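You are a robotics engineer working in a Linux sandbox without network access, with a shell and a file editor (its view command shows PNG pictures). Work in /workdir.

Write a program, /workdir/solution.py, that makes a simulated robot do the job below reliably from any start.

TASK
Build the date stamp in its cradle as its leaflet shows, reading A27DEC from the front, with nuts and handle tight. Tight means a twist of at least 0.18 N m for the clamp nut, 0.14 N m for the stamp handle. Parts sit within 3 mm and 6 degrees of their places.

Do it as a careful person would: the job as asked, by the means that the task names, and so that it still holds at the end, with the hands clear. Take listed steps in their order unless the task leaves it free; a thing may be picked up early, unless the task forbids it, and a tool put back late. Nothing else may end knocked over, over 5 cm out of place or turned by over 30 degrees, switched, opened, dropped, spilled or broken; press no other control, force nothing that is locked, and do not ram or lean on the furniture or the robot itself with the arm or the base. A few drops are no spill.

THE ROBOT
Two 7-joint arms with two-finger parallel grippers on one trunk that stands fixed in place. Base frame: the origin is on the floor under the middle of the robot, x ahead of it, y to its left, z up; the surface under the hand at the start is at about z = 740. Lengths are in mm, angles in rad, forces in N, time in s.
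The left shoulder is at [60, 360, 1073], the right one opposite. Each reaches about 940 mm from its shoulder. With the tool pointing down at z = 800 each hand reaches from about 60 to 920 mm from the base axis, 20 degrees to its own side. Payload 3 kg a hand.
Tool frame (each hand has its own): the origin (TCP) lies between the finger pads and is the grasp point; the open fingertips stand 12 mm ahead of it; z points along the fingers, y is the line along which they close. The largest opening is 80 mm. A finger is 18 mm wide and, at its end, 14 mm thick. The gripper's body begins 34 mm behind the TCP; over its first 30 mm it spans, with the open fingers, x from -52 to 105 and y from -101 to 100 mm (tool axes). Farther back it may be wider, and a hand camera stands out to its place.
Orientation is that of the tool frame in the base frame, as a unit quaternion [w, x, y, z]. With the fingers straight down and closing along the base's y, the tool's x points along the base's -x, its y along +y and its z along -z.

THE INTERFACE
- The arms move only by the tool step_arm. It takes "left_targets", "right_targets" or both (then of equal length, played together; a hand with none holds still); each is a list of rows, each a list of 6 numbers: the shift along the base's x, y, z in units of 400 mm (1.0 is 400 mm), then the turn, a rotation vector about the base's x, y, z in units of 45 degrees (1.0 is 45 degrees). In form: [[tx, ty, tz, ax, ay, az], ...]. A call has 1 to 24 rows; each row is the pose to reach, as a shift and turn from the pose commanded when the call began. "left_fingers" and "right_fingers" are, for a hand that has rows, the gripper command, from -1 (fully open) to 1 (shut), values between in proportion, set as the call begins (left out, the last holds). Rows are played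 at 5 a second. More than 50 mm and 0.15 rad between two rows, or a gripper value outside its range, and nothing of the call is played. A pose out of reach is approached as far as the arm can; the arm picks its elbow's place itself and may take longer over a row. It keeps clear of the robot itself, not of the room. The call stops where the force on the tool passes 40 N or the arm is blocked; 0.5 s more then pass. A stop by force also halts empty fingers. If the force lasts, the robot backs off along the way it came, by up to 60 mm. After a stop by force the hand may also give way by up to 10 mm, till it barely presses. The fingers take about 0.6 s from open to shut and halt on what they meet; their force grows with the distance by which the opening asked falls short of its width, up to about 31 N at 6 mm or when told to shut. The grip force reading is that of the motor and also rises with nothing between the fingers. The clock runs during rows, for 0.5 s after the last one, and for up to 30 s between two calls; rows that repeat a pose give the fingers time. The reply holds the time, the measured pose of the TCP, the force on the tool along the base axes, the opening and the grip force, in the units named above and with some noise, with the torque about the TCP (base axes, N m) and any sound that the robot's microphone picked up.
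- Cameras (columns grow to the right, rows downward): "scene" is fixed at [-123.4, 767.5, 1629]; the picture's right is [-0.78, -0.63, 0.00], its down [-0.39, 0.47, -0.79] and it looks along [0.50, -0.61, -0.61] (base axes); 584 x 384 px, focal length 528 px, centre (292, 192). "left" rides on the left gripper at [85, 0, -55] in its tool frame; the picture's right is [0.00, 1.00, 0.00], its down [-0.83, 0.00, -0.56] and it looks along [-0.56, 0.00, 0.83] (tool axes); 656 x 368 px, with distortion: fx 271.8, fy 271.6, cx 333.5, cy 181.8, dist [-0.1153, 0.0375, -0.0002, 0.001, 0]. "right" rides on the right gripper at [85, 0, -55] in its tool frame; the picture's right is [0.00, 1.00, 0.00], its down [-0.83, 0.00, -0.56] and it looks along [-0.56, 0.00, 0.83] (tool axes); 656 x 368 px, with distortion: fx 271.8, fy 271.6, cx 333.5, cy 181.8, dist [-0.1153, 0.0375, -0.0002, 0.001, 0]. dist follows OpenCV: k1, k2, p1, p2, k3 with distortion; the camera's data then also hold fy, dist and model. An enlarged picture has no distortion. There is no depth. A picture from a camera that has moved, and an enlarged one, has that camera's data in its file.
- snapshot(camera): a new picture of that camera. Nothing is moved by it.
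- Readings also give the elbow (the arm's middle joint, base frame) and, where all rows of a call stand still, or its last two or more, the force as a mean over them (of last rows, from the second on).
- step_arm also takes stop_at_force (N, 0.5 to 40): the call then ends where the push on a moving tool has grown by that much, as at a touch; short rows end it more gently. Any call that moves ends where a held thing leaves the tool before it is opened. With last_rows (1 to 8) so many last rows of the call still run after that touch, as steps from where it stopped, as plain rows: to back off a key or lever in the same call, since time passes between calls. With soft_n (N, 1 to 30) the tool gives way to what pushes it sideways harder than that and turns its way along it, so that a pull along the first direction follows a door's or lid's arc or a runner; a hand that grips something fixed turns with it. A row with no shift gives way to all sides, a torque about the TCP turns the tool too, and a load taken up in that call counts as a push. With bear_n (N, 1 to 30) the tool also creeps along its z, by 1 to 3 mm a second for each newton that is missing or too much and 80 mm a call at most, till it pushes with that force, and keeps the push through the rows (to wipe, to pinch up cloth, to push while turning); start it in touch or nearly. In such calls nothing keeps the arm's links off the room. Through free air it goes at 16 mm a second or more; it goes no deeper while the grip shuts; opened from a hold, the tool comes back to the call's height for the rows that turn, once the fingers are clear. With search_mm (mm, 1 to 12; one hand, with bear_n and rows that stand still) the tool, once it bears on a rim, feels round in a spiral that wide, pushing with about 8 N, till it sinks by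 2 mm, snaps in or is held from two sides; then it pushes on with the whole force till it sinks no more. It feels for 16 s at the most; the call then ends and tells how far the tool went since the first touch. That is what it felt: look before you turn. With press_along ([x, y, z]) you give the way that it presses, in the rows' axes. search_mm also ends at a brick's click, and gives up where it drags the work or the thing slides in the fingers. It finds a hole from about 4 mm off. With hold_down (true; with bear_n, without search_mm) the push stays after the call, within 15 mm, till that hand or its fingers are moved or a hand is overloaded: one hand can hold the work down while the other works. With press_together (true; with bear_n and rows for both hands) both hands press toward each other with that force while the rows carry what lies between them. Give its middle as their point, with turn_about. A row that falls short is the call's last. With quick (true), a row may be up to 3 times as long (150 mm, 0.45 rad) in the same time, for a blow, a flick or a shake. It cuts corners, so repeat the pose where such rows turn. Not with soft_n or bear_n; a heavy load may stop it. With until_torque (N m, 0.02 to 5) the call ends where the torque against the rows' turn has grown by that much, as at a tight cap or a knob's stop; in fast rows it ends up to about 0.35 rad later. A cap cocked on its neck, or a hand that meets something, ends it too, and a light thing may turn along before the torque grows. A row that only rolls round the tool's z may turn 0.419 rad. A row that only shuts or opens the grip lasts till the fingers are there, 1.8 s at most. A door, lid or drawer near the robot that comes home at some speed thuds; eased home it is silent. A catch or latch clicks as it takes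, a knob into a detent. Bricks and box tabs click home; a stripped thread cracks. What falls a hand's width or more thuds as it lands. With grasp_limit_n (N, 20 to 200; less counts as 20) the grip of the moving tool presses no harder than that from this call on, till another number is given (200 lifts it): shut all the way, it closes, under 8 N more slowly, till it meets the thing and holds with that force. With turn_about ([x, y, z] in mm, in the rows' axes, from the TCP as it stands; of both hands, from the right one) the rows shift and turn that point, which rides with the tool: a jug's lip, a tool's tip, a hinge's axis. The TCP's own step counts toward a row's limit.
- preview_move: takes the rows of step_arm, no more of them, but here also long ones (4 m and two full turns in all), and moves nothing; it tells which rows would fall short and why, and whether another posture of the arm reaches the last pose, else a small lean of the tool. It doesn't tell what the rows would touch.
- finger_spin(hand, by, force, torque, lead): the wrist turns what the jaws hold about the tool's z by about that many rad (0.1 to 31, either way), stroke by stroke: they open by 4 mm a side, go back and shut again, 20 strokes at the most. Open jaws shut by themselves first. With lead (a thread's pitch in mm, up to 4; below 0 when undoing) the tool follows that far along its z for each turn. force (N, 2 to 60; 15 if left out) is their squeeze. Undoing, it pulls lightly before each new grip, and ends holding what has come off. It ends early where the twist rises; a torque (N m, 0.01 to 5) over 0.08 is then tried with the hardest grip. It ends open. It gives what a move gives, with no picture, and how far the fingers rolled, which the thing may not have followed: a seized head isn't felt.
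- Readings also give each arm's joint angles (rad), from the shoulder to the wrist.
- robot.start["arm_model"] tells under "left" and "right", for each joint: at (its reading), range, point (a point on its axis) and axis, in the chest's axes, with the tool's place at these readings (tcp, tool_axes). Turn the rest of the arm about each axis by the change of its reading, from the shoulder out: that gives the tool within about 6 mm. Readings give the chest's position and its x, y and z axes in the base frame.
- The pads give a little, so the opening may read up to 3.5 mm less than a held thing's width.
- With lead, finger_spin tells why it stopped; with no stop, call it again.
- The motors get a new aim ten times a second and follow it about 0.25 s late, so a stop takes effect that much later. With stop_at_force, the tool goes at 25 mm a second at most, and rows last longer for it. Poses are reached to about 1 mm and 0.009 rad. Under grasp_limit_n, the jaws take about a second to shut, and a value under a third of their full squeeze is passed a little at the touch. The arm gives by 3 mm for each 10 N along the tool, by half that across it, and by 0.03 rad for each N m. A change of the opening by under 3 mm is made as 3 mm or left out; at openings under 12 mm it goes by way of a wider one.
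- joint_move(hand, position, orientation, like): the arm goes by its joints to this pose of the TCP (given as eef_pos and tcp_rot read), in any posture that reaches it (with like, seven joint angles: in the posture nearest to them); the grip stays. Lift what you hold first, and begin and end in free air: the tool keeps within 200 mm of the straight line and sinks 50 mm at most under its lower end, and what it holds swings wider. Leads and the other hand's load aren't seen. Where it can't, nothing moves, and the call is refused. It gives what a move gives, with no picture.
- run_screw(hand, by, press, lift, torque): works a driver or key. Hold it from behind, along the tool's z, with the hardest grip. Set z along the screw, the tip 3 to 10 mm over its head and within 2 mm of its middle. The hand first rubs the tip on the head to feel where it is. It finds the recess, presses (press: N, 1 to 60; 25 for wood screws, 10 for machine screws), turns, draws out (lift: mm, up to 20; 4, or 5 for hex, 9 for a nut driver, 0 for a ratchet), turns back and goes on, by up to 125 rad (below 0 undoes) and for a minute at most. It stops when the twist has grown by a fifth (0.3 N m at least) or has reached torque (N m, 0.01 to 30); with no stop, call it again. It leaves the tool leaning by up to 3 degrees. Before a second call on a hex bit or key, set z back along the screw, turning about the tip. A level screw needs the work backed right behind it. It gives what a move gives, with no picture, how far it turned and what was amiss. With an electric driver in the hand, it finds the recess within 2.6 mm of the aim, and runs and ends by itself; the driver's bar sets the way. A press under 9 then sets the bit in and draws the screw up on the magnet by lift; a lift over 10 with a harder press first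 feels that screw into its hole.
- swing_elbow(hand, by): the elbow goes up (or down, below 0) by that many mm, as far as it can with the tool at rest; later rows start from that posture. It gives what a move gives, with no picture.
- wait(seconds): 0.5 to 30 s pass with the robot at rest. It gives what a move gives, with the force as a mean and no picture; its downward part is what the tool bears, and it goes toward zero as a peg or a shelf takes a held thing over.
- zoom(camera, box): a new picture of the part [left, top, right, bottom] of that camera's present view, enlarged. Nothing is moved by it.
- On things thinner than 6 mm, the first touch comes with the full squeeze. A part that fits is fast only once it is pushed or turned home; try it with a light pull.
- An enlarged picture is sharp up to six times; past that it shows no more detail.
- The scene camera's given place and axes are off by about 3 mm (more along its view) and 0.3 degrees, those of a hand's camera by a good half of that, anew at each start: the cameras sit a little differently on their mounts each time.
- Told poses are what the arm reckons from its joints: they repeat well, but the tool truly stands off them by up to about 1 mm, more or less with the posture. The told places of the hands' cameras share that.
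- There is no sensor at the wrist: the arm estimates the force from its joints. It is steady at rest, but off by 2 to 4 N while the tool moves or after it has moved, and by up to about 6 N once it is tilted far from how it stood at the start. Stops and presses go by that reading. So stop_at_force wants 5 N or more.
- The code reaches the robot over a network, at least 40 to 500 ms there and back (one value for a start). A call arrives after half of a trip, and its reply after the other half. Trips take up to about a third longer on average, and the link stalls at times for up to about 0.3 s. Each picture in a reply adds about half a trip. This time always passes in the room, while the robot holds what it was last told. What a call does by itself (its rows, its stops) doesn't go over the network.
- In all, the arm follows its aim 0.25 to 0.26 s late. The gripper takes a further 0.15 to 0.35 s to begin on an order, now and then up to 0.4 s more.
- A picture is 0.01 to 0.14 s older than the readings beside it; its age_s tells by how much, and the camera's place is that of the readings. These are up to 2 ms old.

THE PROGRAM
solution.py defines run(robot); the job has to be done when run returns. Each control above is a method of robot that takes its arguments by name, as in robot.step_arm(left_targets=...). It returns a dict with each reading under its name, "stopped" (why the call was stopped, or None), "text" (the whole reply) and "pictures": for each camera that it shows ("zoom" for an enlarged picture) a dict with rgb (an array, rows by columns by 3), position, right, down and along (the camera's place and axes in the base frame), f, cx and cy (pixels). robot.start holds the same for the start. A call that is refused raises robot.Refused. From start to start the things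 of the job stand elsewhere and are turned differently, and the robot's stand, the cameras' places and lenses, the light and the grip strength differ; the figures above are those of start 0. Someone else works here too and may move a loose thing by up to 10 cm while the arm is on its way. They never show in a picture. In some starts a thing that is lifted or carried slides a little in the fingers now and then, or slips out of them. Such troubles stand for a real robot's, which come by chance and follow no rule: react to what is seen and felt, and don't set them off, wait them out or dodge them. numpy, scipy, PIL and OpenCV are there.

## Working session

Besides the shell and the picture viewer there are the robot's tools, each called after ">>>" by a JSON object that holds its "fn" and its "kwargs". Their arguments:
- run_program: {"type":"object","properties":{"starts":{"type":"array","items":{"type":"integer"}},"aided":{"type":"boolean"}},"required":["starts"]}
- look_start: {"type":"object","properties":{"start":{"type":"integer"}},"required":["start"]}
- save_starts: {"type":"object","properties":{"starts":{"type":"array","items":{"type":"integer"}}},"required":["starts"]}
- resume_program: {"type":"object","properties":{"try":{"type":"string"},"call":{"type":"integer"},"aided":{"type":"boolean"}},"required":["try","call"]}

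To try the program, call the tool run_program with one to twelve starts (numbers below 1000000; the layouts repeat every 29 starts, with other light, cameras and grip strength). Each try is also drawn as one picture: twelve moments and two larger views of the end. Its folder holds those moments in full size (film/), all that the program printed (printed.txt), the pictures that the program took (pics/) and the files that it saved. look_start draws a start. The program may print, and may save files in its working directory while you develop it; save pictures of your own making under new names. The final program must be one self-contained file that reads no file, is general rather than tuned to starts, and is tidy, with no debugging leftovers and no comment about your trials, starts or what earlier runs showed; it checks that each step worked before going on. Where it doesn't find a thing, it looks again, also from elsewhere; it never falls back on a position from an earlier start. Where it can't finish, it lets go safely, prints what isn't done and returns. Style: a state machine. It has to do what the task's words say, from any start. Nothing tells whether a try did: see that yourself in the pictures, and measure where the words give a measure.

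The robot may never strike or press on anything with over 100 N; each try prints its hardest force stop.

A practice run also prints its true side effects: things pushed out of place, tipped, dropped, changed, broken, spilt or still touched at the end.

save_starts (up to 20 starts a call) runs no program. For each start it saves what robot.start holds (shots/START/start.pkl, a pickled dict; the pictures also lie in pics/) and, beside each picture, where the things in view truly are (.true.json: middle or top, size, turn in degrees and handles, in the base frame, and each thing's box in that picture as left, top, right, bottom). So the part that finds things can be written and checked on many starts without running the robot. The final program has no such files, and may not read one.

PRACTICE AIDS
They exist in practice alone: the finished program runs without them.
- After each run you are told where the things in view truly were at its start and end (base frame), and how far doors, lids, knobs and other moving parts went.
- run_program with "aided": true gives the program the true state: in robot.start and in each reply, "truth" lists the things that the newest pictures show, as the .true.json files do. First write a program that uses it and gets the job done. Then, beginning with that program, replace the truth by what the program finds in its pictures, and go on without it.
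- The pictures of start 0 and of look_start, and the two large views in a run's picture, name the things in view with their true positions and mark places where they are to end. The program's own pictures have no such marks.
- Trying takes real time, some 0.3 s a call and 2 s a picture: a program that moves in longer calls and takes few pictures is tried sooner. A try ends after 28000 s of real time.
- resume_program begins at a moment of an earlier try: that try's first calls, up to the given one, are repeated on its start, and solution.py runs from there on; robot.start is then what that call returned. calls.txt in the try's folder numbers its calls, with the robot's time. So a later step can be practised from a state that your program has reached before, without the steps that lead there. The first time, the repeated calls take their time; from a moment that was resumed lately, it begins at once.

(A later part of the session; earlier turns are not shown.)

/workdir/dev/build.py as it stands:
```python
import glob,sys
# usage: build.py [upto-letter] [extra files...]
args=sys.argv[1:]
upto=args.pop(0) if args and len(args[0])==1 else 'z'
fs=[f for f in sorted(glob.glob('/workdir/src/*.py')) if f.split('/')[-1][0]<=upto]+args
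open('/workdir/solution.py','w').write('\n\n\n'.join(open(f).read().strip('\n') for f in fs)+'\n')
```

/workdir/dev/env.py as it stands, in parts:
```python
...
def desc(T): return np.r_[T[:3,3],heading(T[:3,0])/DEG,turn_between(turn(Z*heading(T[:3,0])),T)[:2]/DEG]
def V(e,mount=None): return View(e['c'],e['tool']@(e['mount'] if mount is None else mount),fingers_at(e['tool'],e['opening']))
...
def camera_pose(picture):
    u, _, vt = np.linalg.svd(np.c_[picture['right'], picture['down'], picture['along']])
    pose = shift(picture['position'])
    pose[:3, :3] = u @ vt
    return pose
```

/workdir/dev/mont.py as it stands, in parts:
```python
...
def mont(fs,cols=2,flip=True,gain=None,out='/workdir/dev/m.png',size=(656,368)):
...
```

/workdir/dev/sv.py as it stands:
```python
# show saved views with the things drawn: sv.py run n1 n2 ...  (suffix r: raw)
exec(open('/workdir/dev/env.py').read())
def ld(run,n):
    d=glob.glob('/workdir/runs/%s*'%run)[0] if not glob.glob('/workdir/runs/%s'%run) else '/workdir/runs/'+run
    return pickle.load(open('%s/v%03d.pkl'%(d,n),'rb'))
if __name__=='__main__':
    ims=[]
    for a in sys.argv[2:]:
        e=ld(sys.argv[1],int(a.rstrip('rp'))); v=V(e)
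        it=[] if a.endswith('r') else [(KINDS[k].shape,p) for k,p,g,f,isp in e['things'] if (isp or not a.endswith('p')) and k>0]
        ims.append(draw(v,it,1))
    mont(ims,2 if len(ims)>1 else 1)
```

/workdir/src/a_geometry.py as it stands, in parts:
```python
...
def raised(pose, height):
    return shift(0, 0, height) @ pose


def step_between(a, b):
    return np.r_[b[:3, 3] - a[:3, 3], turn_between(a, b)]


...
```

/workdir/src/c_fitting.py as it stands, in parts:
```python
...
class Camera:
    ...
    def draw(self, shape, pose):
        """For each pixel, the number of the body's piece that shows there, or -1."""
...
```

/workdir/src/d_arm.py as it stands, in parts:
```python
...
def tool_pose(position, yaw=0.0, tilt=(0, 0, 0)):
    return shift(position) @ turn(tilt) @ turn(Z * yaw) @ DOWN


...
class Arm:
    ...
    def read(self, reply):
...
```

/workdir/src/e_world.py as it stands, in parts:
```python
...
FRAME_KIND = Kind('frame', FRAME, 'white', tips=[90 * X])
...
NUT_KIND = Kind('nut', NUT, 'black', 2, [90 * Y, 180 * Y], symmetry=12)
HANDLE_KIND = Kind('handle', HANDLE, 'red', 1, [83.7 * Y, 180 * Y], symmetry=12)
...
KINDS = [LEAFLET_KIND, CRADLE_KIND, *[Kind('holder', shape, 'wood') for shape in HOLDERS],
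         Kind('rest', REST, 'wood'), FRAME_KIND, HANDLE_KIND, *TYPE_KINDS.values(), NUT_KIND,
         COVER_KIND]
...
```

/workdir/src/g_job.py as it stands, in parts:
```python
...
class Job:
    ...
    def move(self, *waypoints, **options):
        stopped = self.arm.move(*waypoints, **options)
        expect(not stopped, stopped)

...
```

>>> {"fn": "run_program", "kwargs": {"starts": [0,1,3]}}

```text
start 0: the program ran to its end; ended at 1157 s after 439 calls; force stops 0; side effects: none; picture: runs/021_start0/film.png
truly, at the start (base frame, mm): type frame middle [476.0, -179.0, 762.0], turned 81.0 degrees; letter a type middle [723.0, 314.0, 756.0], turned -130.0 degrees; figure two type middle [520.0, 26.0, 756.0], turned -26.0 degrees; figure seven type middle [448.0, -22.0, 756.0], turned 172.0 degrees; letter d type middle [726.0, 161.0, 756.0], turned -143.0 degrees; letter e type middle [455.0, 88.0, 756.0], turned 67.0 degrees; letter c type middle [542.0, -143.0, 756.0], turned 112.0 degrees; clear cover middle [557.0, -459.0, 759.0], turned 113.0 degrees; clamp nut middle [724.0, -193.0, 749.0], turned 29.0 degrees; clamp nut middle [628.0, -234.0, 749.0], turned -110.0 degrees; stamp handle middle [790.0, -415.0, 755.0], turned 85.0 degrees; cover rest middle [540.0, -388.0, 746.0], turned -58.0 degrees; letter b type middle [640.0, 230.0, 762.0], turned -90.0 degrees; figure four type middle [520.0, 170.0, 762.0], turned -90.0 degrees; figure three type middle [520.0, 210.0, 762.0], turned -90.0 degrees; letter holder middle [640.0, 190.0, 749.0], turned -90.0 degrees
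truly, at the end (base frame, mm): type frame middle [635.0, -75.0, 782.0], turned 90.0 degrees; letter a type middle [635.0, -26.0, 772.0], turned -90.0 degrees; figure two type middle [635.0, -45.0, 772.0], turned -90.0 degrees; figure seven type middle [635.0, -65.0, 772.0], turned -90.0 degrees; letter d type middle [635.0, -85.0, 772.0], turned -90.0 degrees; letter e type middle [635.0, -104.0, 772.0], turned -90.0 degrees; letter c type middle [635.0, -124.0, 772.0], turned -90.0 degrees; clear cover middle [634.0, -74.0, 796.0], turned 90.0 degrees; clamp nut middle [635.0, -2.0, 805.0], turned 76.0 degrees; clamp nut middle [635.0, -148.0, 805.0], turned -99.0 degrees; stamp handle middle [634.0, -74.0, 834.0], turned -180.0 degrees; cover rest middle [540.0, -388.0, 746.0], turned -58.0 degrees; figure three type middle [520.0, 210.0, 762.0], turned -90.0 degrees; figure four type middle [520.0, 170.0, 762.0], turned -90.0 degrees; figure holder middle [520.0, 190.0, 749.0], turned -90.0 degrees; letter b type middle [640.0, 230.0, 762.0], turned -90.0 degrees
fit the stamp handle: the frame is not seen in its place
fit the stamp handle: the frame is not seen in its place
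fit the stamp handle: the frame is not seen in its place
fit the stamp handle: the frame is not seen in its place
fit the stamp handle: the frame is not seen in its place
fit the stamp handle: the frame is not seen in its place
fit the stamp handle: the frame is not seen in its place
run down the stamp handle: the frame is not seen in its place
run down the stamp handle: the frame is not seen in its place
run down the stamp handle: the frame is not seen in its place
run down the stamp handle: the frame is not seen in its place
run down the stamp handle: the frame is not seen in its place
run down the stamp handle: the frame is not seen in its place
run down the stamp handle: the frame is not seen in its place
run down the stamp handle: the frame is not seen in its place
run down the stamp handle: the frame is not seen in its place
run down the stamp handle: the frame is not seen in its place
run down the stamp handle: the frame is not seen in its place
Not done: run down the stamp handle, tighten the stamp handle.

start 1: the program ran to its end; ended at 1299 s after 477 calls; force stops 0; side effects: none; picture: runs/021_start1/film.png
truly, at the start (base frame, mm): type frame middle [583.0, -244.0, 762.0], turned -130.0 degrees; letter a type middle [658.0, 429.0, 756.0], turned -33.0 degrees; figure two type middle [538.0, 186.0, 756.0], turned -124.0 degrees; figure seven type middle [625.0, 1.0, 756.0], turned 83.0 degrees; letter d type middle [652.0, 353.0, 756.0], turned 137.0 degrees; letter e type middle [852.0, 220.0, 756.0], turned 152.0 degrees; letter c type middle [586.0, 351.0, 756.0], turned -54.0 degrees; clear cover middle [752.0, -46.0, 760.0], turned 12.0 degrees; clamp nut middle [818.0, -144.0, 749.0], turned 37.0 degrees; clamp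 nut middle [787.0, -227.0, 749.0], turned -159.0 degrees; stamp handle middle [785.0, -337.0, 776.0], turned -106.0 degrees; figure three type middle [620.0, 260.0, 762.0], turned -90.0 degrees; figure four type middle [620.0, 220.0, 762.0], turned -90.0 degrees; figure holder middle [620.0, 240.0, 749.0], turned -90.0 degrees; cover rest middle [700.0, -295.0, 746.0], turned -90.0 degrees; letter b type middle [740.0, 280.0, 762.0], turned -90.0 degrees
truly, at the end (base frame, mm): type frame middle [735.0, -25.0, 782.0], turned -90.0 degrees; letter a type middle [734.0, 24.0, 772.0], turned -90.0 degrees; figure two type middle [734.0, 4.0, 772.0], turned -90.0 degrees; figure seven type middle [734.0, -15.0, 772.0], turned -90.0 degrees; letter d type middle [735.0, -35.0, 772.0], turned -90.0 degrees; letter e type middle [735.0, -55.0, 772.0], turned -90.0 degrees; letter c type middle [735.0, -74.0, 772.0], turned -90.0 degrees; clear cover middle [735.0, -24.0, 796.0], turned 90.0 degrees; clamp nut middle [735.0, 48.0, 805.0], turned -134.0 degrees; clamp nut middle [735.0, -98.0, 805.0], turned 56.0 degrees; stamp handle middle [785.0, -337.0, 776.0], turned -106.0 degrees
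ight hand): the held thing left the tool; the commanded pose is now the measured one
fit the type D: stopped in row 14 (right hand): the arm was blocked; the commanded pose is now the measured one
fit the type D: stopped in row 2 (right hand): the arm was blocked (forearm on something outside); the commanded pose is now the measured one
fit the type D: stopped in row 3 (right hand): the arm was blocked; the commanded pose is now the measured one
fit the type D: stopped in row 2 (right hand): the arm was blocked (forearm on something outside); the commanded pose is now the measured one
fit the type D: stopped in row 2 (right hand): the arm was blocked (forearm on something outside); the commanded pose is now the measured one
fit the type C: stopped in row 12 (right hand): the arm was blocked (forearm on something outside); the commanded pose is now the measured one
fit the type C: stopped in row 2 (right hand): the arm was blocked; the commanded pose is now the measured one
fit the type C: stopped in row 2 (right hand): the arm was blocked (forearm on something outside); the commanded pose is now the measured one
fit the type C: stopped in row 3 (right hand): the arm was blocked; the commanded pose is now the measured one
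fit the type C: stopped in row 3 (right hand): the arm was blocked; the commanded pose is now the measured one
fit the type C: stopped in row 2 (right hand): the arm was blocked; the commanded pose is now the measured one
fit the clear cover: stopped in row 5 (right hand): the held thing left the tool; the commanded pose is now the measured one
tighten the left clamp nut: the arm fell short
tighten the left clamp nut: the arm fell short
tighten the left clamp nut: the arm fell short
tighten the left clamp nut: the arm fell short
tighten the left clamp nut: the arm fell short
tighten the left clamp nut: the arm fell short
tighten the left clamp nut: the arm fell short
tighten the left clamp nut: the arm fell short
tighten the left clamp nut: the arm fell short
tighten the left clamp nut: the arm fell short
tighten the left clamp nut: the arm fell short
tighten the left clamp nut: the arm fell short
tighten the left clamp nut: the arm fell short
tighten the left clamp nut: the arm fell short
tighten the left clamp nut: the arm fell short
tighten the left clamp nut: the arm fell short
tighten the left clamp nut: the arm fell short
Not done: tighten the left clamp nut, fit the stamp handle, run down the stamp handle, tighten the stamp handle.

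start 3: the program ran to its end; ended at 1226 s after 428 calls; force stops 1, the hardest at 40 N; side effects: none; picture: runs/021_start3/film.png
truly, at the start (base frame, mm): type frame middle [539.0, -62.0, 762.0], turned 110.0 degrees; letter a type middle [745.0, 242.0, 756.0], turned 106.0 degrees; figure two type middle [811.0, 103.0, 756.0], turned 69.0 degrees; figure seven type middle [625.0, 347.0, 756.0], turned 70.0 degrees; letter d type middle [792.0, 38.0, 756.0], turned 14.0 degrees; letter e type middle [792.0, -38.0, 756.0], turned -155.0 degrees; letter c type middle [502.0, 81.0, 756.0], turned 91.0 degrees; clear cover middle [598.0, -301.0, 757.0], turned -139.0 degrees; clamp nut middle [733.0, -174.0, 749.0], turned 169.0 degrees; clamp nut middle [632.0, -182.0, 749.0], turned -79.0 degrees; stamp handle middle [677.0, -446.0, 755.0], turned 49.0 degrees; figure four type middle [570.0, 220.0, 762.0], turned -90.0 degrees; figure three type middle [570.0, 260.0, 762.0], turned -90.0 degrees; figure holder middle [570.0, 240.0, 749.0], turned -90.0 degrees; letter holder middle [690.0, 240.0, 749.0], turned -90.0 degrees; letter b type middle [690.0, 280.0, 762.0], turned -90.0 degrees
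truly, at the end (base frame, mm): type frame middle [685.0, -25.0, 782.0], turned 90.0 degrees; letter a type middle [685.0, 24.0, 772.0], turned -90.0 degrees; figure two type middle [685.0, 4.0, 772.0], turned -90.0 degrees; figure seven type middle [685.0, -15.0, 772.0], turned -90.0 degrees; letter d type middle [685.0, -35.0, 772.0], turned -90.0 degrees; letter e type middle [685.0, -55.0, 772.0], turned -90.0 degrees; letter c type middle [685.0, -74.0, 772.0], turned -90.0 degrees; clear cover middle [685.0, -26.0, 796.0], turned -90.0 degrees; clamp nut middle [685.0, -98.0, 805.0], turned -135.0 degrees; clamp nut middle [685.0, 48.0, 805.0], turned 38.0 degrees; stamp handle middle [677.0, -446.0, 755.0], turned 49.0 degrees; figure three type middle [570.0, 260.0, 762.0], turned -90.0 degrees; figure four type middle [570.0, 220.0, 762.0], turned -90.0 degrees; figure holder middle [570.0, 240.0, 749.0], turned -90.0 degrees
fit the left clamp nut: the nut cannot be taken as it lies
fit the left clamp nut: the nut cannot be taken as it lies
fit the left clamp nut: the nut cannot be taken as it lies
fit the left clamp nut: the nut cannot be taken as it lies
fit the left clamp nut: the nut cannot be taken as it lies
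fit the left clamp nut: the nut cannot be taken as it lies
fit the left clamp nut: the nut cannot be taken as it lies
fit the left clamp nut: the nut cannot be taken as it lies
fit the left clamp nut: the nut cannot be taken as it lies
tighten the left clamp nut: the arm fell short
tighten the left clamp nut: the arm fell short
tighten the left clamp nut: the arm fell short
tighten the left clamp nut: the arm fell short
tighten the left clamp nut: the arm fell short
tighten the left clamp nut: the arm fell short
tighten the left clamp nut: the arm fell short
tighten the left clamp nut: the arm fell short
tighten the left clamp nut: the arm fell short
tighten the left clamp nut: the arm fell short
tighten the left clamp nut: the arm fell short
tighten the left clamp nut: the arm fell short
tighten the left clamp nut: the arm fell short
tighten the left clamp nut: the arm fell short
tighten the left clamp nut: the arm fell short
tighten the left clamp nut: the arm fell short
tighten the left clamp nut: the arm fell short
Not done: tighten the left clamp nut, fit the stamp handle, run down the stamp handle, tighten the stamp handle.
```

```bash
cd /workdir && f=runs/021_start0/trace.txt; n=$(grep -n "INSERT fit right clamp" $f | head -1 | cut -d: -f1); tail -n +$n $f | grep -v "feel\|R stopped in row.*force on the tool changed" | cut -c1-200 | head -120
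```

```text
421 INSERT fit right clamp nut right 0.5
    v88 frame [ 0.28  0.18 -0.32 -0.   -0.    0.09] 0.75
425 SPIN fit right clamp nut right 0.5
      R fingers rolled: 19.199 | strokes: 7 open 39.5
490 GAUGE fit right clamp nut right 0.5
    v89 frame [ 0.31 -0.99 -0.3  -0.   -0.    0.27] 0.72
    v90 nut [-0.06  0.22  0.42 -0.08 -0.04  2.4 ] 0.74
    v90 nut [ -0.08   0.23   0.43  -0.04  -0.04 -11.34] 0.74
    seat right clamp nut True [-0.06  0.22  4.82]
496 GAUGE run down right clamp nut right 0.5
    v91 frame [-0.38  0.26  0.33  0.    0.   -0.  ] 0.72
    v92 nut [ 0.18 -0.15 -0.36  0.05  0.07  0.14] 0.76
    v92 nut [ 0.09 -0.08 -0.25  0.07  0.06 -6.22] 0.64
    seat right clamp nut True [0.12 0.07 4.45]
504 SPIN run down right clamp nut right 1.5
      R fingers rolled: 16.336 | strokes: 7 open 41.3
568 GAUGE run down right clamp nut right 1.5
    v93 frame [ 0.05 -0.18 -0.   -0.   -0.   -0.05] 0.72
    v94 nut [-0.03  0.07 -0.4   0.01  0.01 -2.83] 0.75
    v94 nut [-0.02  0.06 -0.4  -0.02  0.01 11.08] 0.75
    seat right clamp nut True [0.09 0.14 1.25]
572 INSPECT fit left clamp nut right 0.5
    v96 locate False nut None [ 733.8 -201.8  753.   135.2   90. ] 0.62
575 SEARCH fit left clamp nut right 1.0
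    v97 new nut None [ 724.6 -193.1  740.     0.1    0. ] 0.69
581 INSPECT fit left clamp nut right 1.5
    v99 locate True nut None [ 723.7 -192.9  739.9    8.7    0. ] 0.66
    plan ('right', 26, 'lean', np.float64(0.0), '[ 0.  0. 16.]', 'tilts', [0, 0], '[635.1  -2.6 795.3 149.9   0.1]', True) 0s
584 PICK fit left clamp nut right 1.5
    v100 nut [0.37 0.12 0.28 0.   0.   2.35] 0.77
    v101 nut [-0.06  0.07  0.14 -0.07 -0.07  0.03] 0.71
    v101 nut [-0.05  0.06  0.14 -0.09 -0.12  0.41] 0.71
596 CARRY fit left clamp nut right 1.5
    plan ('right', 26, 'lean', np.float64(0.1), '[-0.12 -0.   15.86]', 'tilts', [0, 0], '[635.1  -2.6 795.3 149.9   0.1]', True) 0s
    v102 nut [-0.05  0.05 -0.08 -0.03 -0.08  0.02] 0.71
    v102 nut [-0.06  0.07 -0.1   0.   -0.15  0.32] 0.71
601 INSERT fit left clamp nut right 1.5
    v103 frame [-0.09  0.43 -0.    0.    0.    0.06] 0.68
604 SPIN fit left clamp nut right 1.5
      R fingers rolled: 19.897 | strokes: 7 open 40.6
670 GAUGE fit left clamp nut right 1.5
    v104 frame [-0.12 -0.03  0.03 -0.    0.   -0.13] 0.71
    v105 nut [ 0.03 -0.1  -0.11  0.04  0.01 -0.73] 0.77
    v105 nut [ 0.06 -0.13 -0.13 -0.01 -0.03  7.94] 0.67
    seat left clamp nut True [ 0.03 -0.1   4.29]
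675 GAUGE run down left clamp nut right 0.5
    v106 frame [-0.41 -0.11  0.12  0.   -0.   -0.08] 0.7
    v107 nut [ 0.07  0.01 -0.3   0.01  0.03  0.05] 0.78
    v107 nut [ 0.07 -0.04 -0.27 -0.03  0.    7.55] 0.66
    seat left clamp nut True [ 0.1  -0.1   3.98]
684 SPIN run down left clamp nut right 1.5
      R fingers rolled: 13.98 | strokes: 6 open 40.2
737 GAUGE run down left clamp nut right 1.5
    v108 frame [-0.11 -0.01  0.08 -0.    0.    0.26] 0.71
    v109 nut [ 0.05  0.    0.09 -0.   -0.01  6.12] 0.74
    v109 nut [ 0.03  0.01  0.1   0.05 -0.   -7.89] 0.74
    seat left clamp nut True [ 0.15 -0.09  1.17]
741 GAUGE tighten left clamp nut right 0.5
    v110 frame [-0.04 -0.1   0.07  0.   -0.    0.01] 0.71
    v111 nut [-0.04 -0.01 -0.1   0.02 -0.01  0.5 ] 0.75
    v111 nut [ -0.06  -0.01  -0.07   0.04  -0.01 -13.2 ] 0.74
    seat left clamp nut True [ 0.11 -0.1   1.07]
750 SPIN tighten left clamp nut right 1.5
      R fingers rolled: 3.927 | strokes: 4 | stopped: the twist at the wrist rose to the torque asked for open 40.9
778 GAUGE tighten left clamp nut right 1.5
    v112 frame [ 0.37  0.05 -0.09  0.   -0.   -0.39] 0.71
    v113 nut [ 0.01 -0.02  0.07 -0.02  0.03 -4.72] 0.77
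    v113 nut [-0.01 -0.03  0.08 -0.04  0.03  9.09] 0.77
    seat left clamp nut True [ 0.12 -0.13  0.74]
780 GAUGE tighten right clamp nut right 0.5
    v114 frame [ 0.32 -0.06 -0.26 -0.   -0.    0.07] 0.72
    v115 nut [-0.09  0.    0.17 -0.02 -0.03 -0.11] 0.76
    v115 nut [-0.03 -0.02  0.14 -0.02 -0.02  7.18] 0.67
    seat right clamp nut True [-0.01  0.15  1.42]
790 SPIN tighten right clamp nut right 1.5
      R fingers rolled: 1.99 | strokes: 4 | stopped: the twist at the wrist rose to the torque asked for open 40.6
816 GAUGE tighten right clamp nut right 1.5
    v116 frame [-0.    0.17  0.1  -0.   -0.    0.51] 0.71
    v117 nut [ 0.11  0.05 -0.2  -0.02 -0.01  6.27] 0.76
    v117 nut [ 0.07  0.06 -0.17  0.02 -0.   -7.59] 0.75
    seat right clamp nut True [0.11 0.2  1.02]
818 GAUGE tighten left clamp nut right 0.5
    v118 frame [-0.31  0.12 -0.33 -0.   -0.   -0.11] 0.7
    v119 nut [ 0.07 -0.22 -0.17  0.03  0.01 -0.2 ] 0.76
    v119 nut [ 0.11 -0.21 -0.21  0.01  0.03 -1.81] 0.6
    seat left clamp nut True [ 0.19 -0.35  0.57]
828 SPIN tighten left clamp nut right 1.5
      R fingers rolled: 0.838 | strokes: 2 | stopped: the twist at the wrist rose to the torque asked for open 40.6
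842 GAUGE tighten left clamp nut right 1.5
    v120 frame [ 0.5  -0.34 -0.25 -0.   -0.   -0.49] 0.7
    v121 nut [ 0.2  -0.59  0.    0.06 -0.09 -0.21] 0.74
    v121 nut [ 0.11 -0.47  0.06  0.09  0.   -3.44] 0.6
    seat left clamp nut True [ 0.38 -0.94  0.37]
844 INSPECT fit stamp handle right 0.5
    v123 locate True handle None [ 792.3 -378.7  751.7  -94.3   83.7] 0.63
    plan ('right', 33, 'lean', np.float64(60.0), '[ 1.73  0.   58.  ]', 'tilts', [24, 60], '[501.   0. 740. 105.   0.]', False) 12s
849 PICK fit stamp handle right 0.5
    v124 handle [ 0.73  0.16  0.34  0.    0.   -0.21] 0.66
    v125 handle [ 0.   -0.27  0.16 -0.16  0.01  0.03] 0.74
    v125 handle [-0.03 -0.44  0.14 -0.22  0.01  0.04] 0.75
874 CARRY fit stamp handle right 0.5
    plan ('right', 33, 'lean', np.float64(59.8), '[ 1.44  0.05 57.72]', 'tilts', [24, 60], '[501.   0. 740.  90.   0.]', False) 11s
    v126 handle [-0.    1.25  0.58 -1.36  0.01 -0.  ] 0.44
    v126 handle [-0.01  0.55  3.23 -1.69  0.1   0.04] 0.6
891 CARRY fit stamp handle right 1.0
    plan ('right', 33, 'lean', np.float64(58.1), '[-0.71  0.16 54.49]', 'tilts', [60, 58], '[501.   0. 740.  90.   0.]', False) 3s
    v127 handle [ 0.   -0.01  0.07  0.    0.   -0.  ] 0.59
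    v127 handle [ 0.   -0.11  0.31 -0.06  0.01 -0.  ] 0.59
897 SET_DOWN fit stamp handle right 1.0
903 INSPECT fit stamp handle right 1.5
    v128 gone handle None [501.1   0.2 740.   90.1   0.1]
    v128 new handle None [505.2 -35.9 751.2  89.1  83.7] 0.65
909 INSPECT fit stamp handle right 2.0
    v130 locate True handle None [506.3 -35.4 752.   90.   83.7] 0.58
    plan ('right', 33, 'lean', np.float64(40.0), '[-1.29  0.   58.53]', 'tilts', [44, 40], '[501.   0. 740. 120.   0.]', False) 10s
916 PICK fit stamp handle right 2.0
    v131 handle [-0.36  0.66 -0.16  0.   -0.    0.03] 0.62
    v132 handle [-0.13  0.14 -0.49 -0.24 -0.02 -0.06] 0.62
    v132 handle [-0.24  0.12 -1.4   0.69 -0.14 -0.26] 0.63
938 CARRY fit stamp handle right 2.0
```

```bash
cd /workdir && f=runs/021_start0/trace.txt; grep -A3 "^897" $f | cut -c1-150; grep -A42 "^938" $f | cut -c1-150; grep -n "frame \[" $f | tail -22 | awk '{print $2,$NF}' | tr '\n' ' '; python3 dev/sv.py 021_start0 125r 127p 134p 140
```

```text
897 SET_DOWN fit stamp handle right 1.0
      R stopped in row 8 (right hand): the force on the tool changed by as much as was asked; the commanded pose now lies on the row's line, as far al
    feel [ 0.26  0.3   4.98 -0.05  0.14  0.06]
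903 INSPECT fit stamp handle right 1.5
938 CARRY fit stamp handle right 2.0
    plan ('right', 33, 'lean', np.float64(40.2), '[-2.03 -0.07 58.44]', 'tilts', [44, 40], '[501.   0. 740. 120.   0.]', False) 10s
    v133 handle [-0.04 -0.11  0.13  0.09  0.03  0.  ] 0.57
    v133 handle [-0.16  0.07  0.1   0.39  0.25 -0.03] 0.58
953 SET_DOWN fit stamp handle right 2.0
      R stopped in row 8 (right hand): the force on the tool changed by as much as was asked; the commanded pose now lies on the row's line, as far al
    feel [-0.08  0.63  2.49 -0.12  0.04 -0.01]
960 INSPECT fit stamp handle right 2.5
    v135 locate True handle None [500.7   2.  741.3 119.8   0.1] 0.67
    plan ('left', 33, 'lean', np.float64(0.0), '[ 0.  0. 59.]', 'tilts', [0, 0], '[635.9 -75.  795.1 -15.7   0. ]', True) 1s
964 PICK fit stamp handle right 2.5
    v136 handle [ 0.27 -0.1   0.22 -0.    0.    0.01] 0.61
    feel [ 0.28  0.02  0.79 -0.04 -0.02  0.06]
    feel [-0.52 -0.18 -0.11 -0.04 -0.02  0.06]
    v137 handle [ 0.14  0.11  0.19 -0.18  0.05 -0.01] 0.56
    v137 handle [ 0.18  0.16  0.31 -0.35  0.06 -0.1 ] 0.56
985 CARRY fit stamp handle left 2.5
    plan ('left', 33, 'lean', np.float64(0.2), '[ 0.34 -0.11 58.81]', 'tilts', [0, 0], '[635.9 -75.  795.1 -15.7   0. ]', True) 1s
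    v138 handle [-0.07  0.03  0.13  0.06 -0.05  0.  ] 0.59
    v138 handle [-0.12  0.1   0.17  0.14 -0.03  0.08] 0.62
992 INSERT fit stamp handle left 2.5
    v139 frame [ 1.37 -0.21  1.04 -0.   -0.    0.4 ] 0.59
    feel [ 0.11  0.24 -0.62  0.34  0.25 -0.01]
    feel [ 0.51  0.14  3.88 -0.16 -0.03 -0.12]
995 SPIN fit stamp handle left 2.5
      R fingers rolled: 19.722 | strokes: 7 open 50.8
1062 GAUGE fit stamp handle left 2.5
    v140 frame [-0.92 -0.49  0.85 -0.    0.   -0.08] 0.58
    v141 handle [-0.93  0.12 -2.99  0.04 -0.1   1.8 ] 0.21
    v141 handle [-0.93  0.12 -2.99  0.04 -0.11  1.71] 0.21
    seat stamp handle False [0.01 0.01 1.99]
    v143 frame [ 0.84 -0.89 -0.03  0.   -0.   -0.28] 0.41
    v144 handle [ 0.02  0.02 -0.16 -0.15 -0.08 -0.08] 0.27
    v144 handle [ 0.02  0.02 -0.17 -0.16 -0.08 -0.1 ] 0.26
    seat stamp handle False [0.04 0.03 2.28]
    v146 frame [ 0.98  1.15  0.36  0.   -0.    0.08] 0.3
  !! the frame is not seen in its place open 79.8 [ 635.2  -77.1  969.1 -149.9  179.9]
1084 RECOVER fit stamp handle left 3.5
1086 GAUGE fit stamp handle left 3.5
    v147 frame [ 2.22  1.77  0.87 -0.   -0.    0.05] 0.27
  !! the frame is not seen in its place open 43.0 [639.4 -74.9 924.3 180.  179.9]
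1089 RECOVER fit stamp handle left 4.5
1091 GAUGE fit stamp handle left 4.5
v139 0.59 v140 0.58 v143 0.41 v146 0.3 v147 0.27 v148 0.29 v149 0.28 v150 0.29 v151 0.28 v152 0.29 v153 0.3 v155 0.18 v156 0.18 v157 0.18 v158 0.17 v159 0.18 v160 0.17 v161 0.18 v162 0.18 v163 0.18 v164 0.18 v165 0.17 
```

View /workdir/dev/m.png

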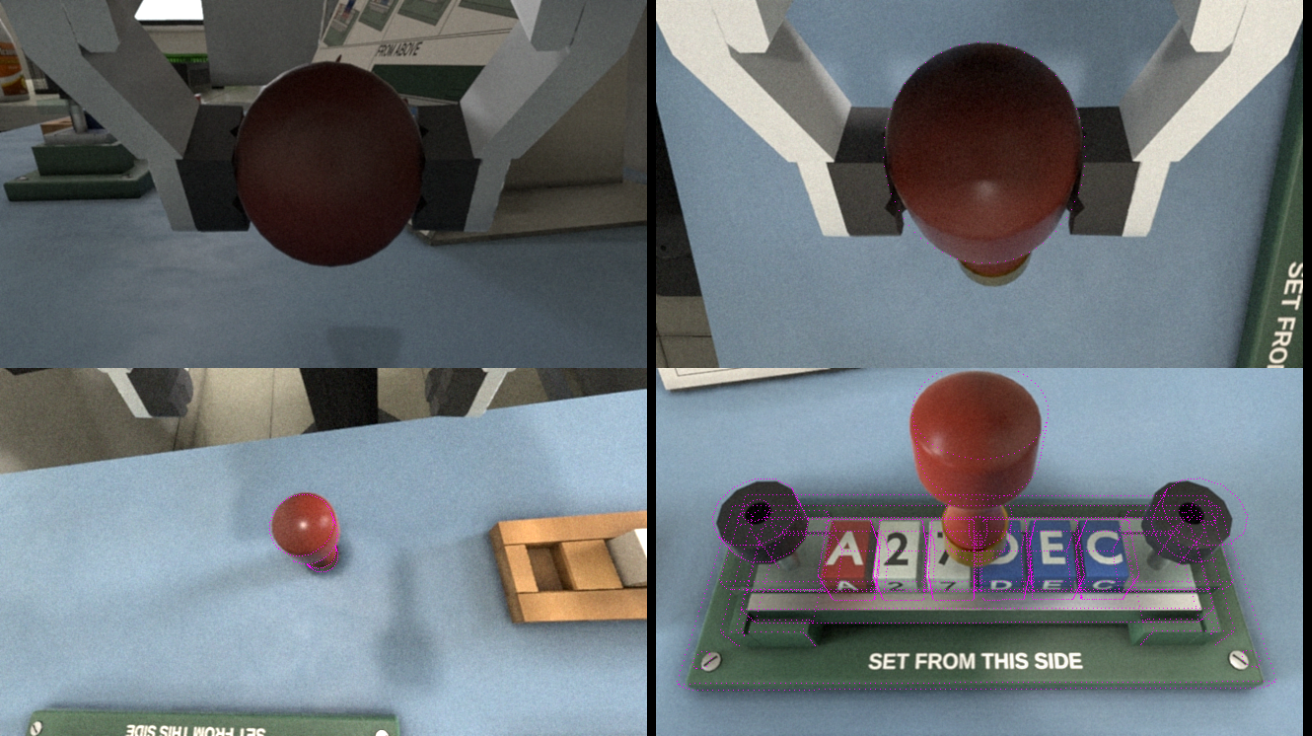

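```bash
cd /workdir && cat > /tmp/t.py <<'E'
__name__='x'
exec(open('/workdir/dev/sv.py').read())
for n in (138,139,140,141,143,144,147):
    e=ld('021_start0',n); c=camera_pose(e['c']); print(n,desc(e['tool']), step_between(e['tool']@e['mount'],c)*K, e['c'].get('age_s'), [desc(p) for k,p,g,f,i in e['things'] if KINDS[k] is FRAME_KIND])
E
python3 /tmp/t.py; grep -n -B3 -A8 "finger_spin" runs/021_start0/calls.txt | tail -12 | cut -c1-200
```

```text
138 [636.5  -75.6  878.6  164.37 173.14 -48.43] [ 0.91 -0.9  -0.73  0.13 -0.08  0.09] 0.033 [array([635.11, -75.52, 759.8 , -90.4 ,  -0.05,  -0.06])]
139 [636.5  -75.6  878.6  164.37 173.14 -48.43] [ 0.91 -0.8  -0.83  0.14 -0.07  0.08] 0.034 [array([635.11, -75.52, 759.8 , -90.4 ,  -0.05,  -0.06])]
140 [637.7  -74.6  903.8  179.66 179.54  -1.08] [ 0.87 -0.7  -0.77  0.19 -0.02  0.04] 0.038 [array([636.47, -75.73, 760.85, -89.96,  -0.05,  -0.06])]
141 [637.7  -74.6  903.8  179.66 179.54  -1.08] [ 0.87 -0.7  -0.87  0.2  -0.01  0.04] 0.033 [array([635.56, -76.21, 761.7 , -89.93,  -0.05,  -0.06])]
143 [638.4  -72.2  957.3   60.26  89.16 156.05] [-1.02 -0.6  -0.71 -0.06 -0.09  0.13] 0.035 [array([635.56, -76.21, 761.7 , -89.93,  -0.05,  -0.06])]
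144 [638.4  -72.2  957.3   60.26  89.16 156.05] [-0.92 -0.6  -0.81 -0.07 -0.08  0.13] 0.05 [array([636.4 , -77.11, 761.67, -89.95,  -0.05,  -0.06])]
147 [ 639.4   -74.9   924.3   180.   -179.89    0.  ] [ 0.97 -0.73 -0.65  0.07 -0.01  0.1 ] 0.036 [array([636.4 , -77.11, 761.67, -89.95,  -0.05,  -0.06])]
369-369 991.9 s zoom
370-370 993.6 s step_arm
371-371 995.0 s step_arm
372:372 1061.9 s finger_spin
373-373 1067.5 s step_arm
374-374 1070.7 s step_arm
375-375 1070.8 s zoom
376-376 1071.1 s zoom
377-377 1076.5 s step_arm
378-378 1076.5 s zoom
379-379 1076.8 s zoom
380-380 1077.2 s zoom
```

```bash
cd /workdir && cat > /tmp/t.py <<'E'
__name__='x'
exec(open('/workdir/dev/sv.py').read())
ims=[]
for n in (139,140,141,147):
    e=ld('021_start0',n); v=V(e)
    ims.append(draw(v,[(KINDS[k].shape,p) for k,p,g,f,i in e['things'] if KINDS[k] in (FRAME_KIND,HANDLE_KIND,NUT_KIND)],2))
mont(ims)
E
python3 /tmp/t.py
```

```text
(no output)
```

View /workdir/dev/m.png

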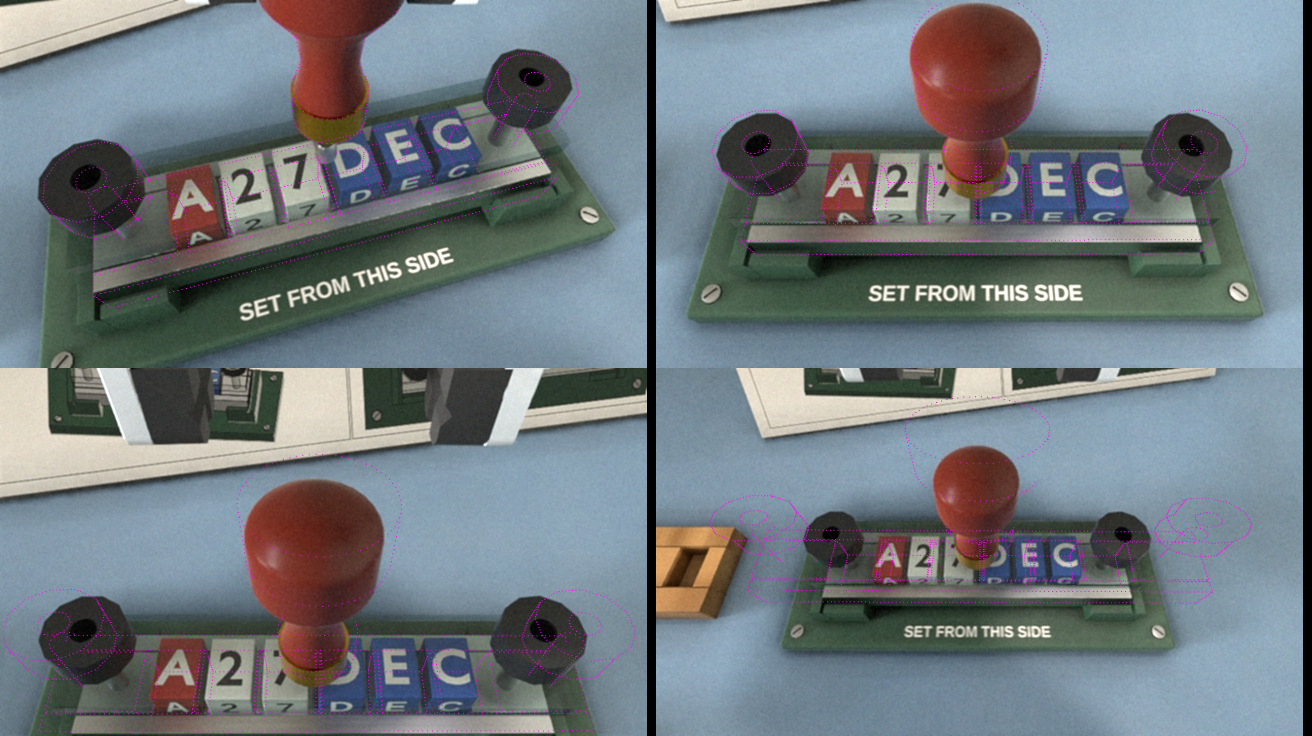

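```bash
cd /workdir && awk '$2>885 && $2<906' runs/021_start0/calls.txt | tr '\n' ';'; ls runs/021_start0/pics | wc -l; ls runs/021_start0/pics | tail -5; du -sh runs/021_start0; df -h . | tail -1
```

```text
325 886.4 s step_arm;326 891.2 s step_arm;327 891.3 s zoom;328 895.4 s step_arm;329 896.8 s step_arm;330 896.9 s zoom;331 899.4 s step_arm;332 901.2 s step_arm;333 902.8 s step_arm;334 904.3 s step_arm;340
478_zoom.png
481_zoom.json
481_zoom.png
484_zoom.json
484_zoom.png
174M	runs/021_start0
/dev/vda        252G  2.8G   79G   4% /
```

```bash
cd /workdir && f=runs/021_start1/trace.txt; n=$(grep -n '!!' $f | head -1 | cut -d: -f1); sed -n "$((n-14)),$((n+50))p" $f | grep -v "R stopped" | cut -c1-220
```

```text
299 CARRY fit type 7 right 0.5
    plan ('right', 16, 'lean', np.float64(0.0), '[-0.06 -0.16 19.93]', 'tilts', [0, 0], '[596.  22. 740.   0.   0.]', False) 2s
    v52 type [ 0.02  0.08 -0.09 -0.02  0.03 -0.01] 0.86
    v52 type [-0.02  0.16 -0.11  0.1   0.11  0.02] 0.86
307 SET_DOWN fit type 7 right 0.5
    feel [ 0.79 -0.15  2.69  0.03 -0.04 -0.38]
315 INSPECT fit type 7 right 1.0
    v54 locate True type 7 [596.2  21.5 740.5  -0.9   0. ] 0.73
    plan ('right', 24, 'lean', np.float64(0.0), '[ 0.  0. 34.]', 'tilts', [0, 0], '[735.7 -15.4 756.9 -90.    0. ]', True) 0s
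318 PICK fit type 7 right 1.0
    v55 type [0.21 0.01 0.16 0.   0.   0.37] 0.82
    feel [ 0.18  0.08 -0.57 -0.   -0.   -0.05]
    feel [ 0.18 -0.02  0.63 -0.   -0.   -0.05]
  !! stopped in row 5 (right hand): the held thing left the tool; the commanded pose is now the measured one open 0.0 [596.6  21.5 814.6  -0.7 180. ]
332 RECOVER fit type 7 right 2.0
336 SEARCH fit type 7 right 2.5
    v56 new type 7 [597.2  22.9 740.   -0.4   0. ] 0.62
343 INSPECT fit type 7 right 3.0
    v58 locate True type 7 [595.6  20.6 740.3  -0.6   0. ] 0.94
    plan ('right', 24, 'lean', np.float64(0.0), '[ 0.  0. 34.]', 'tilts', [0, 0], '[735.7 -15.4 756.9 -90.    0. ]', True) 0s
354 PICK fit type 7 left 3.0
    v59 type [ 0.15  1.29  0.45  0.    0.   -0.02] 0.83
    feel [ 0.31 -0.04  0.18 -0.23  0.35  0.28]
    feel [ 0.11 -0.04 -0.42  0.46  0.11 -0.18]
    v60 type [ 0.   -0.07  0.43 -0.05  0.14 -0.08] 0.81
    v60 type [ 0.04 -0.11  0.62 -0.24  0.81 -0.17] 0.82
378 CARRY fit type 7 right 3.0
    plan ('right', 24, 'lean', np.float64(0.1), '[-0.08  0.04 33.57]', 'tilts', [0, 0], '[735.7 -15.4 756.9 -90.    0. ]', True) 0s
    v61 type [ 0.02  0.07 -0.08  0.03  0.05 -0.04] 0.82
    v61 type [-0.02  0.12 -0.1   0.14  0.25 -0.09] 0.82
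384 INSERT fit type 7 right 3.0
    v62 frame [ 0.77  0.31 -0.42 -0.    0.    0.45] 0.67
    feel [-0.23 -0.27  0.18 -0.22  0.17 -0.53]
    feel [-0.23  0.43  5.38 -0.22  0.17 -0.04]
393 VERIFY fit type 7 right 3.0
    v63 frame [-0.57  0.17  0.25  0.   -0.   -0.35] 0.75
    v64 type [ 0.19  0.09  0.33 -0.01 -0.16  0.24] 0.72
    seat type 7 True [0. 0. 0.]
393 INSPECT fit type D right 0.5
      R the right forearm leant on something, up to 68 N | stops so far: 1 | stopped in row 14 (right hand): the arm was blocked; the commanded pose is now the measured one open 33.9
  !! stopped in row 14 (right hand): the arm was blocked; the commanded pose is now the measured one open 33.9 [ 441.4 -306.4 1053.8 -163.6  179.4]
399 RECOVER fit type D right 1.5
      R the right forearm leant on something, up to 14 N | stops so far: 1 open 33.9
400 INSPECT fit type D right 2.0
      R the right forearm leant on something, up to 56 N | hardest press of base, trunk or arm so far: 52 N | stops so far: 2 | stopped in row 2 (right hand): the arm was blocked (forearm on something outside); the comma
  !! stopped in row 2 (right hand): the arm was blocked (forearm on something outside); the commanded pose is now the measured one open 33.9 [ 435.9 -311.8 1055.9 -165.3  179.5]
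403 RECOVER fit type D right 3.0
      R hardest press of base, trunk or arm so far: 52 N | stops so far: 2 open 33.9
405 INSPECT fit type D right 3.5
      R the right forearm leant on something, up to 25 N | hardest press of base, trunk or arm so far: 52 N | stops so far: 3 | stopped in row 3 (right hand): the arm was blocked; the commanded pose is now the measured o
  !! stopped in row 3 (right hand): the arm was blocked; the commanded pose is now the measured one open 33.9 [ 417.5 -330.  1069.7 -170.1  179.5]
407 RECOVER fit type D right 4.5
      R hardest press of base, trunk or arm so far: 52 N | stops so far: 3 open 33.9
409 INSPECT fit type D right 5.0
      R the right forearm leant on something, up to 17 N | hardest press of base, trunk or arm so far: 52 N | stops so far: 4 | stopped in row 2 (right hand): the arm was blocked (forearm on something outside); the comma
  !! stopped in row 2 (right hand): the arm was blocked (forearm on something outside); the commanded pose is now the measured one open 33.9 [ 415.9 -330.5 1070.7 -170.4  179.4]
410 RECOVER fit type D right 6.0
      R the right forearm leant on something, up to 14 N | hardest press of base, trunk or arm so far: 52 N | stops so far: 4 open 33.9
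412 INSPECT fit type D right 6.5
      R the right forearm leant on something, up to 60 N | hardest press of base, trunk or arm so far: 59 N | stops so far: 5 | stopped in row 2 (right hand): the arm was blocked (forearm on something outside); the comma
  !! stopped in row 2 (right hand): the arm was blocked (forearm on something outside); the commanded pose is now the measured one open 33.9 [ 409.  -337.9 1074.1 -172.   179.2]
415 RECOVER fit type D right 7.5
      R hardest press of base, trunk or arm so far: 59 N | stops so far: 5 open 33.9
```

```bash
cd /workdir && ls runs/021_start1/ | grep -v "^v[0-9]"; ls runs/021_start1/film; awk '$2>392 && $2<404' runs/021_start1/calls.txt | tr '\n' ';'; ls runs/021_start1/pics | head -20 | tr '\n' ' '; f=runs/021_start1/trace.txt;  n=$(grep -n 'fell short' $f | head -1 | cut -d: -f1); sed -n "$((n-8)),$((n+8))p" $f | cut -c1-320
```

```text
calls.txt
film
film.png
pics
printed.txt
solution.py
trace.txt
00_0s.png
01_35s.png
02_90s.png
03_135s.png
04_208s.png
05_264s.png
06_373s.png
07_464s.png
08_643s.png
09_969s.png
10_1150s.png
11_1299s.png
177 393.4 s step_arm;178 393.7 s zoom;179 394.4 s zoom;180 398.6 s step_arm;181 400.5 s step_arm;182 403.2 s step_arm;000_left.json 000_left.png 000_right.json 000_right.png 000_scene.json 000_scene.png 001_left.json 001_left.png 002_right.json 002_right.png 004_zoom.json 004_zoom.png 005_zoom.json 005_zoom.png 008_zoom.json 008_zoom.png 009_zoom.json 009_zoom.png 011_zoom.json 011_zoom.png       R hardest press of base, trunk or arm so far: 59 N | stops so far: 11 open 35.8
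      R hardest press of base, trunk or arm so far: 59 N | stops so far: 11 open 35.8
      R hardest press of base, trunk or arm so far: 59 N | stops so far: 11 open 35.8
    v149 frame [ 0.11  0.22 -0.54  0.   -0.    0.07] 0.76
    v150 nut [-0.03  0.19  0.11 -0.08  0.06 -0.06] 0.8
    v150 nut [ 0.03  0.2   0.06 -0.03  0.03 -7.36] 0.71
    seat left clamp nut True [0.03 0.04 0.37]
      R hardest press of base, trunk or arm so far: 59 N | stops so far: 11 open 35.8
  !! the arm fell short open 35.8 [ 734.9   47.8 1162.3 -179.9  179.8]
1279 RECOVER tighten left clamp nut left 1.5
      R hardest press of base, trunk or arm so far: 59 N | stops so far: 11 open 35.8
  !! the arm fell short open 35.8 [ 733.7   48.4 1166.1 -179.9  179.8]
1280 RECOVER tighten left clamp nut left 2.5
      R hardest press of base, trunk or arm so far: 59 N | stops so far: 11 open 35.8
  !! the arm fell short open 35.8 [ 732.5   49.  1168.5 -179.9  179.8]
1281 RECOVER tighten left clamp nut left 3.5
      R hardest press of base, trunk or arm so far: 59 N | stops so far: 11 open 35.8
```

View /workdir/runs/021_start1/film.png

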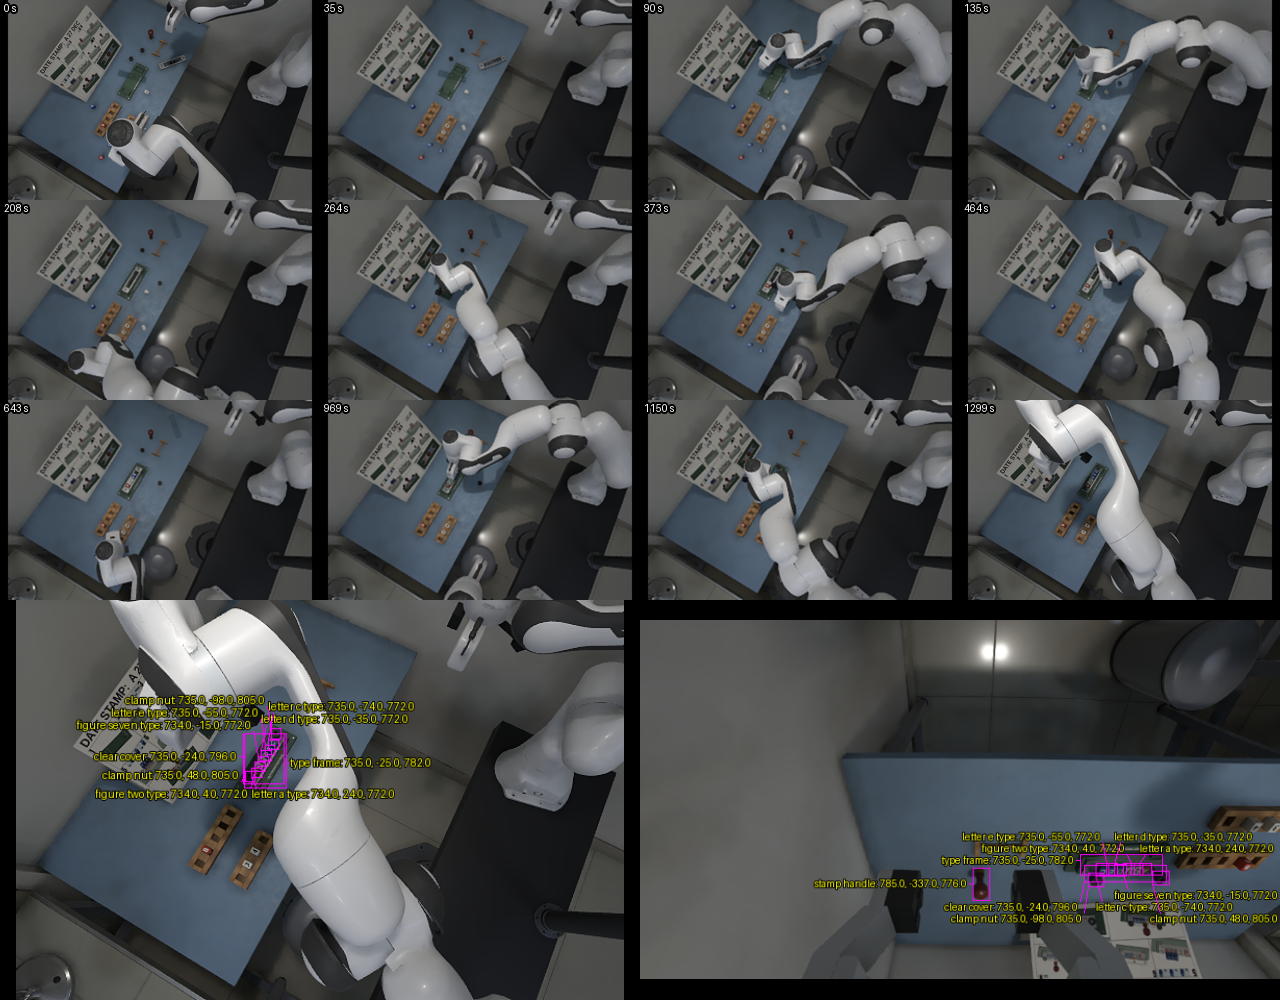

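```bash
cd /workdir
cat > dev/p_elbow.py <<'E'
np.set_printoptions(suppress=True,precision=2,linewidth=200)
def run(robot):
    class R:
        def __getattr__(s,n): return getattr(robot,n)
    st=robot.start
    print([k for k in st])
    a=Arm.__new__(Arm); a.robot=robot; a.side='right'; a.sign=-1; a.shoulder=np.array([60,-360,1073.]); a.read(st)
    last=[st]
    rd=a.read
    def read(r): last[0]=r; return rd(r)
    a.read=read
    def show(t): r=last[0]; print(t,r['clock'],a.tool[:3,3],np.array(r['right_joint angles']),r['right_elbow'],r['stopped'])
    show('begin'); print(np.array(st['left_joint angles']),st['left_elbow'])
    a.move(raised(a.tool,100)); show('up')
    a.move(tool_pose((550,-150,1000))); show('half')
    a.read(robot.swing_elbow(hand='right',by=200)); show('swing')
    a.move(tool_pose((550,-150,1000),1.2)); show('yaw')
    a.move(tool_pose((730,0,950),1.2)); show('out')
    a.move(tool_pose((730,0,950),-1.2)); show('yaw')
    a.move(tool_pose((550,-150,1000))); show('half')
    a.read(robot.joint_move(hand='right',position=[550,-150,1000],orientation=[0,0,1,0],like=[-0.4,0,0,2.3,0,0.9,0])); show('jm')
    a.move(tool_pose((380,-370,1100))); show('home')
    a.move(tool_pose((730,0,950),-1.5)); show('out')
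    a.read(robot.joint_move(hand='right',position=[380,-370,1100],orientation=[0,0,1,0],like=[0,-0.5,0,2.6,0,0.9,0])); show('jm')
E
python3 dev/build.py d dev/p_elbow.py
```

```text
(no output)
```

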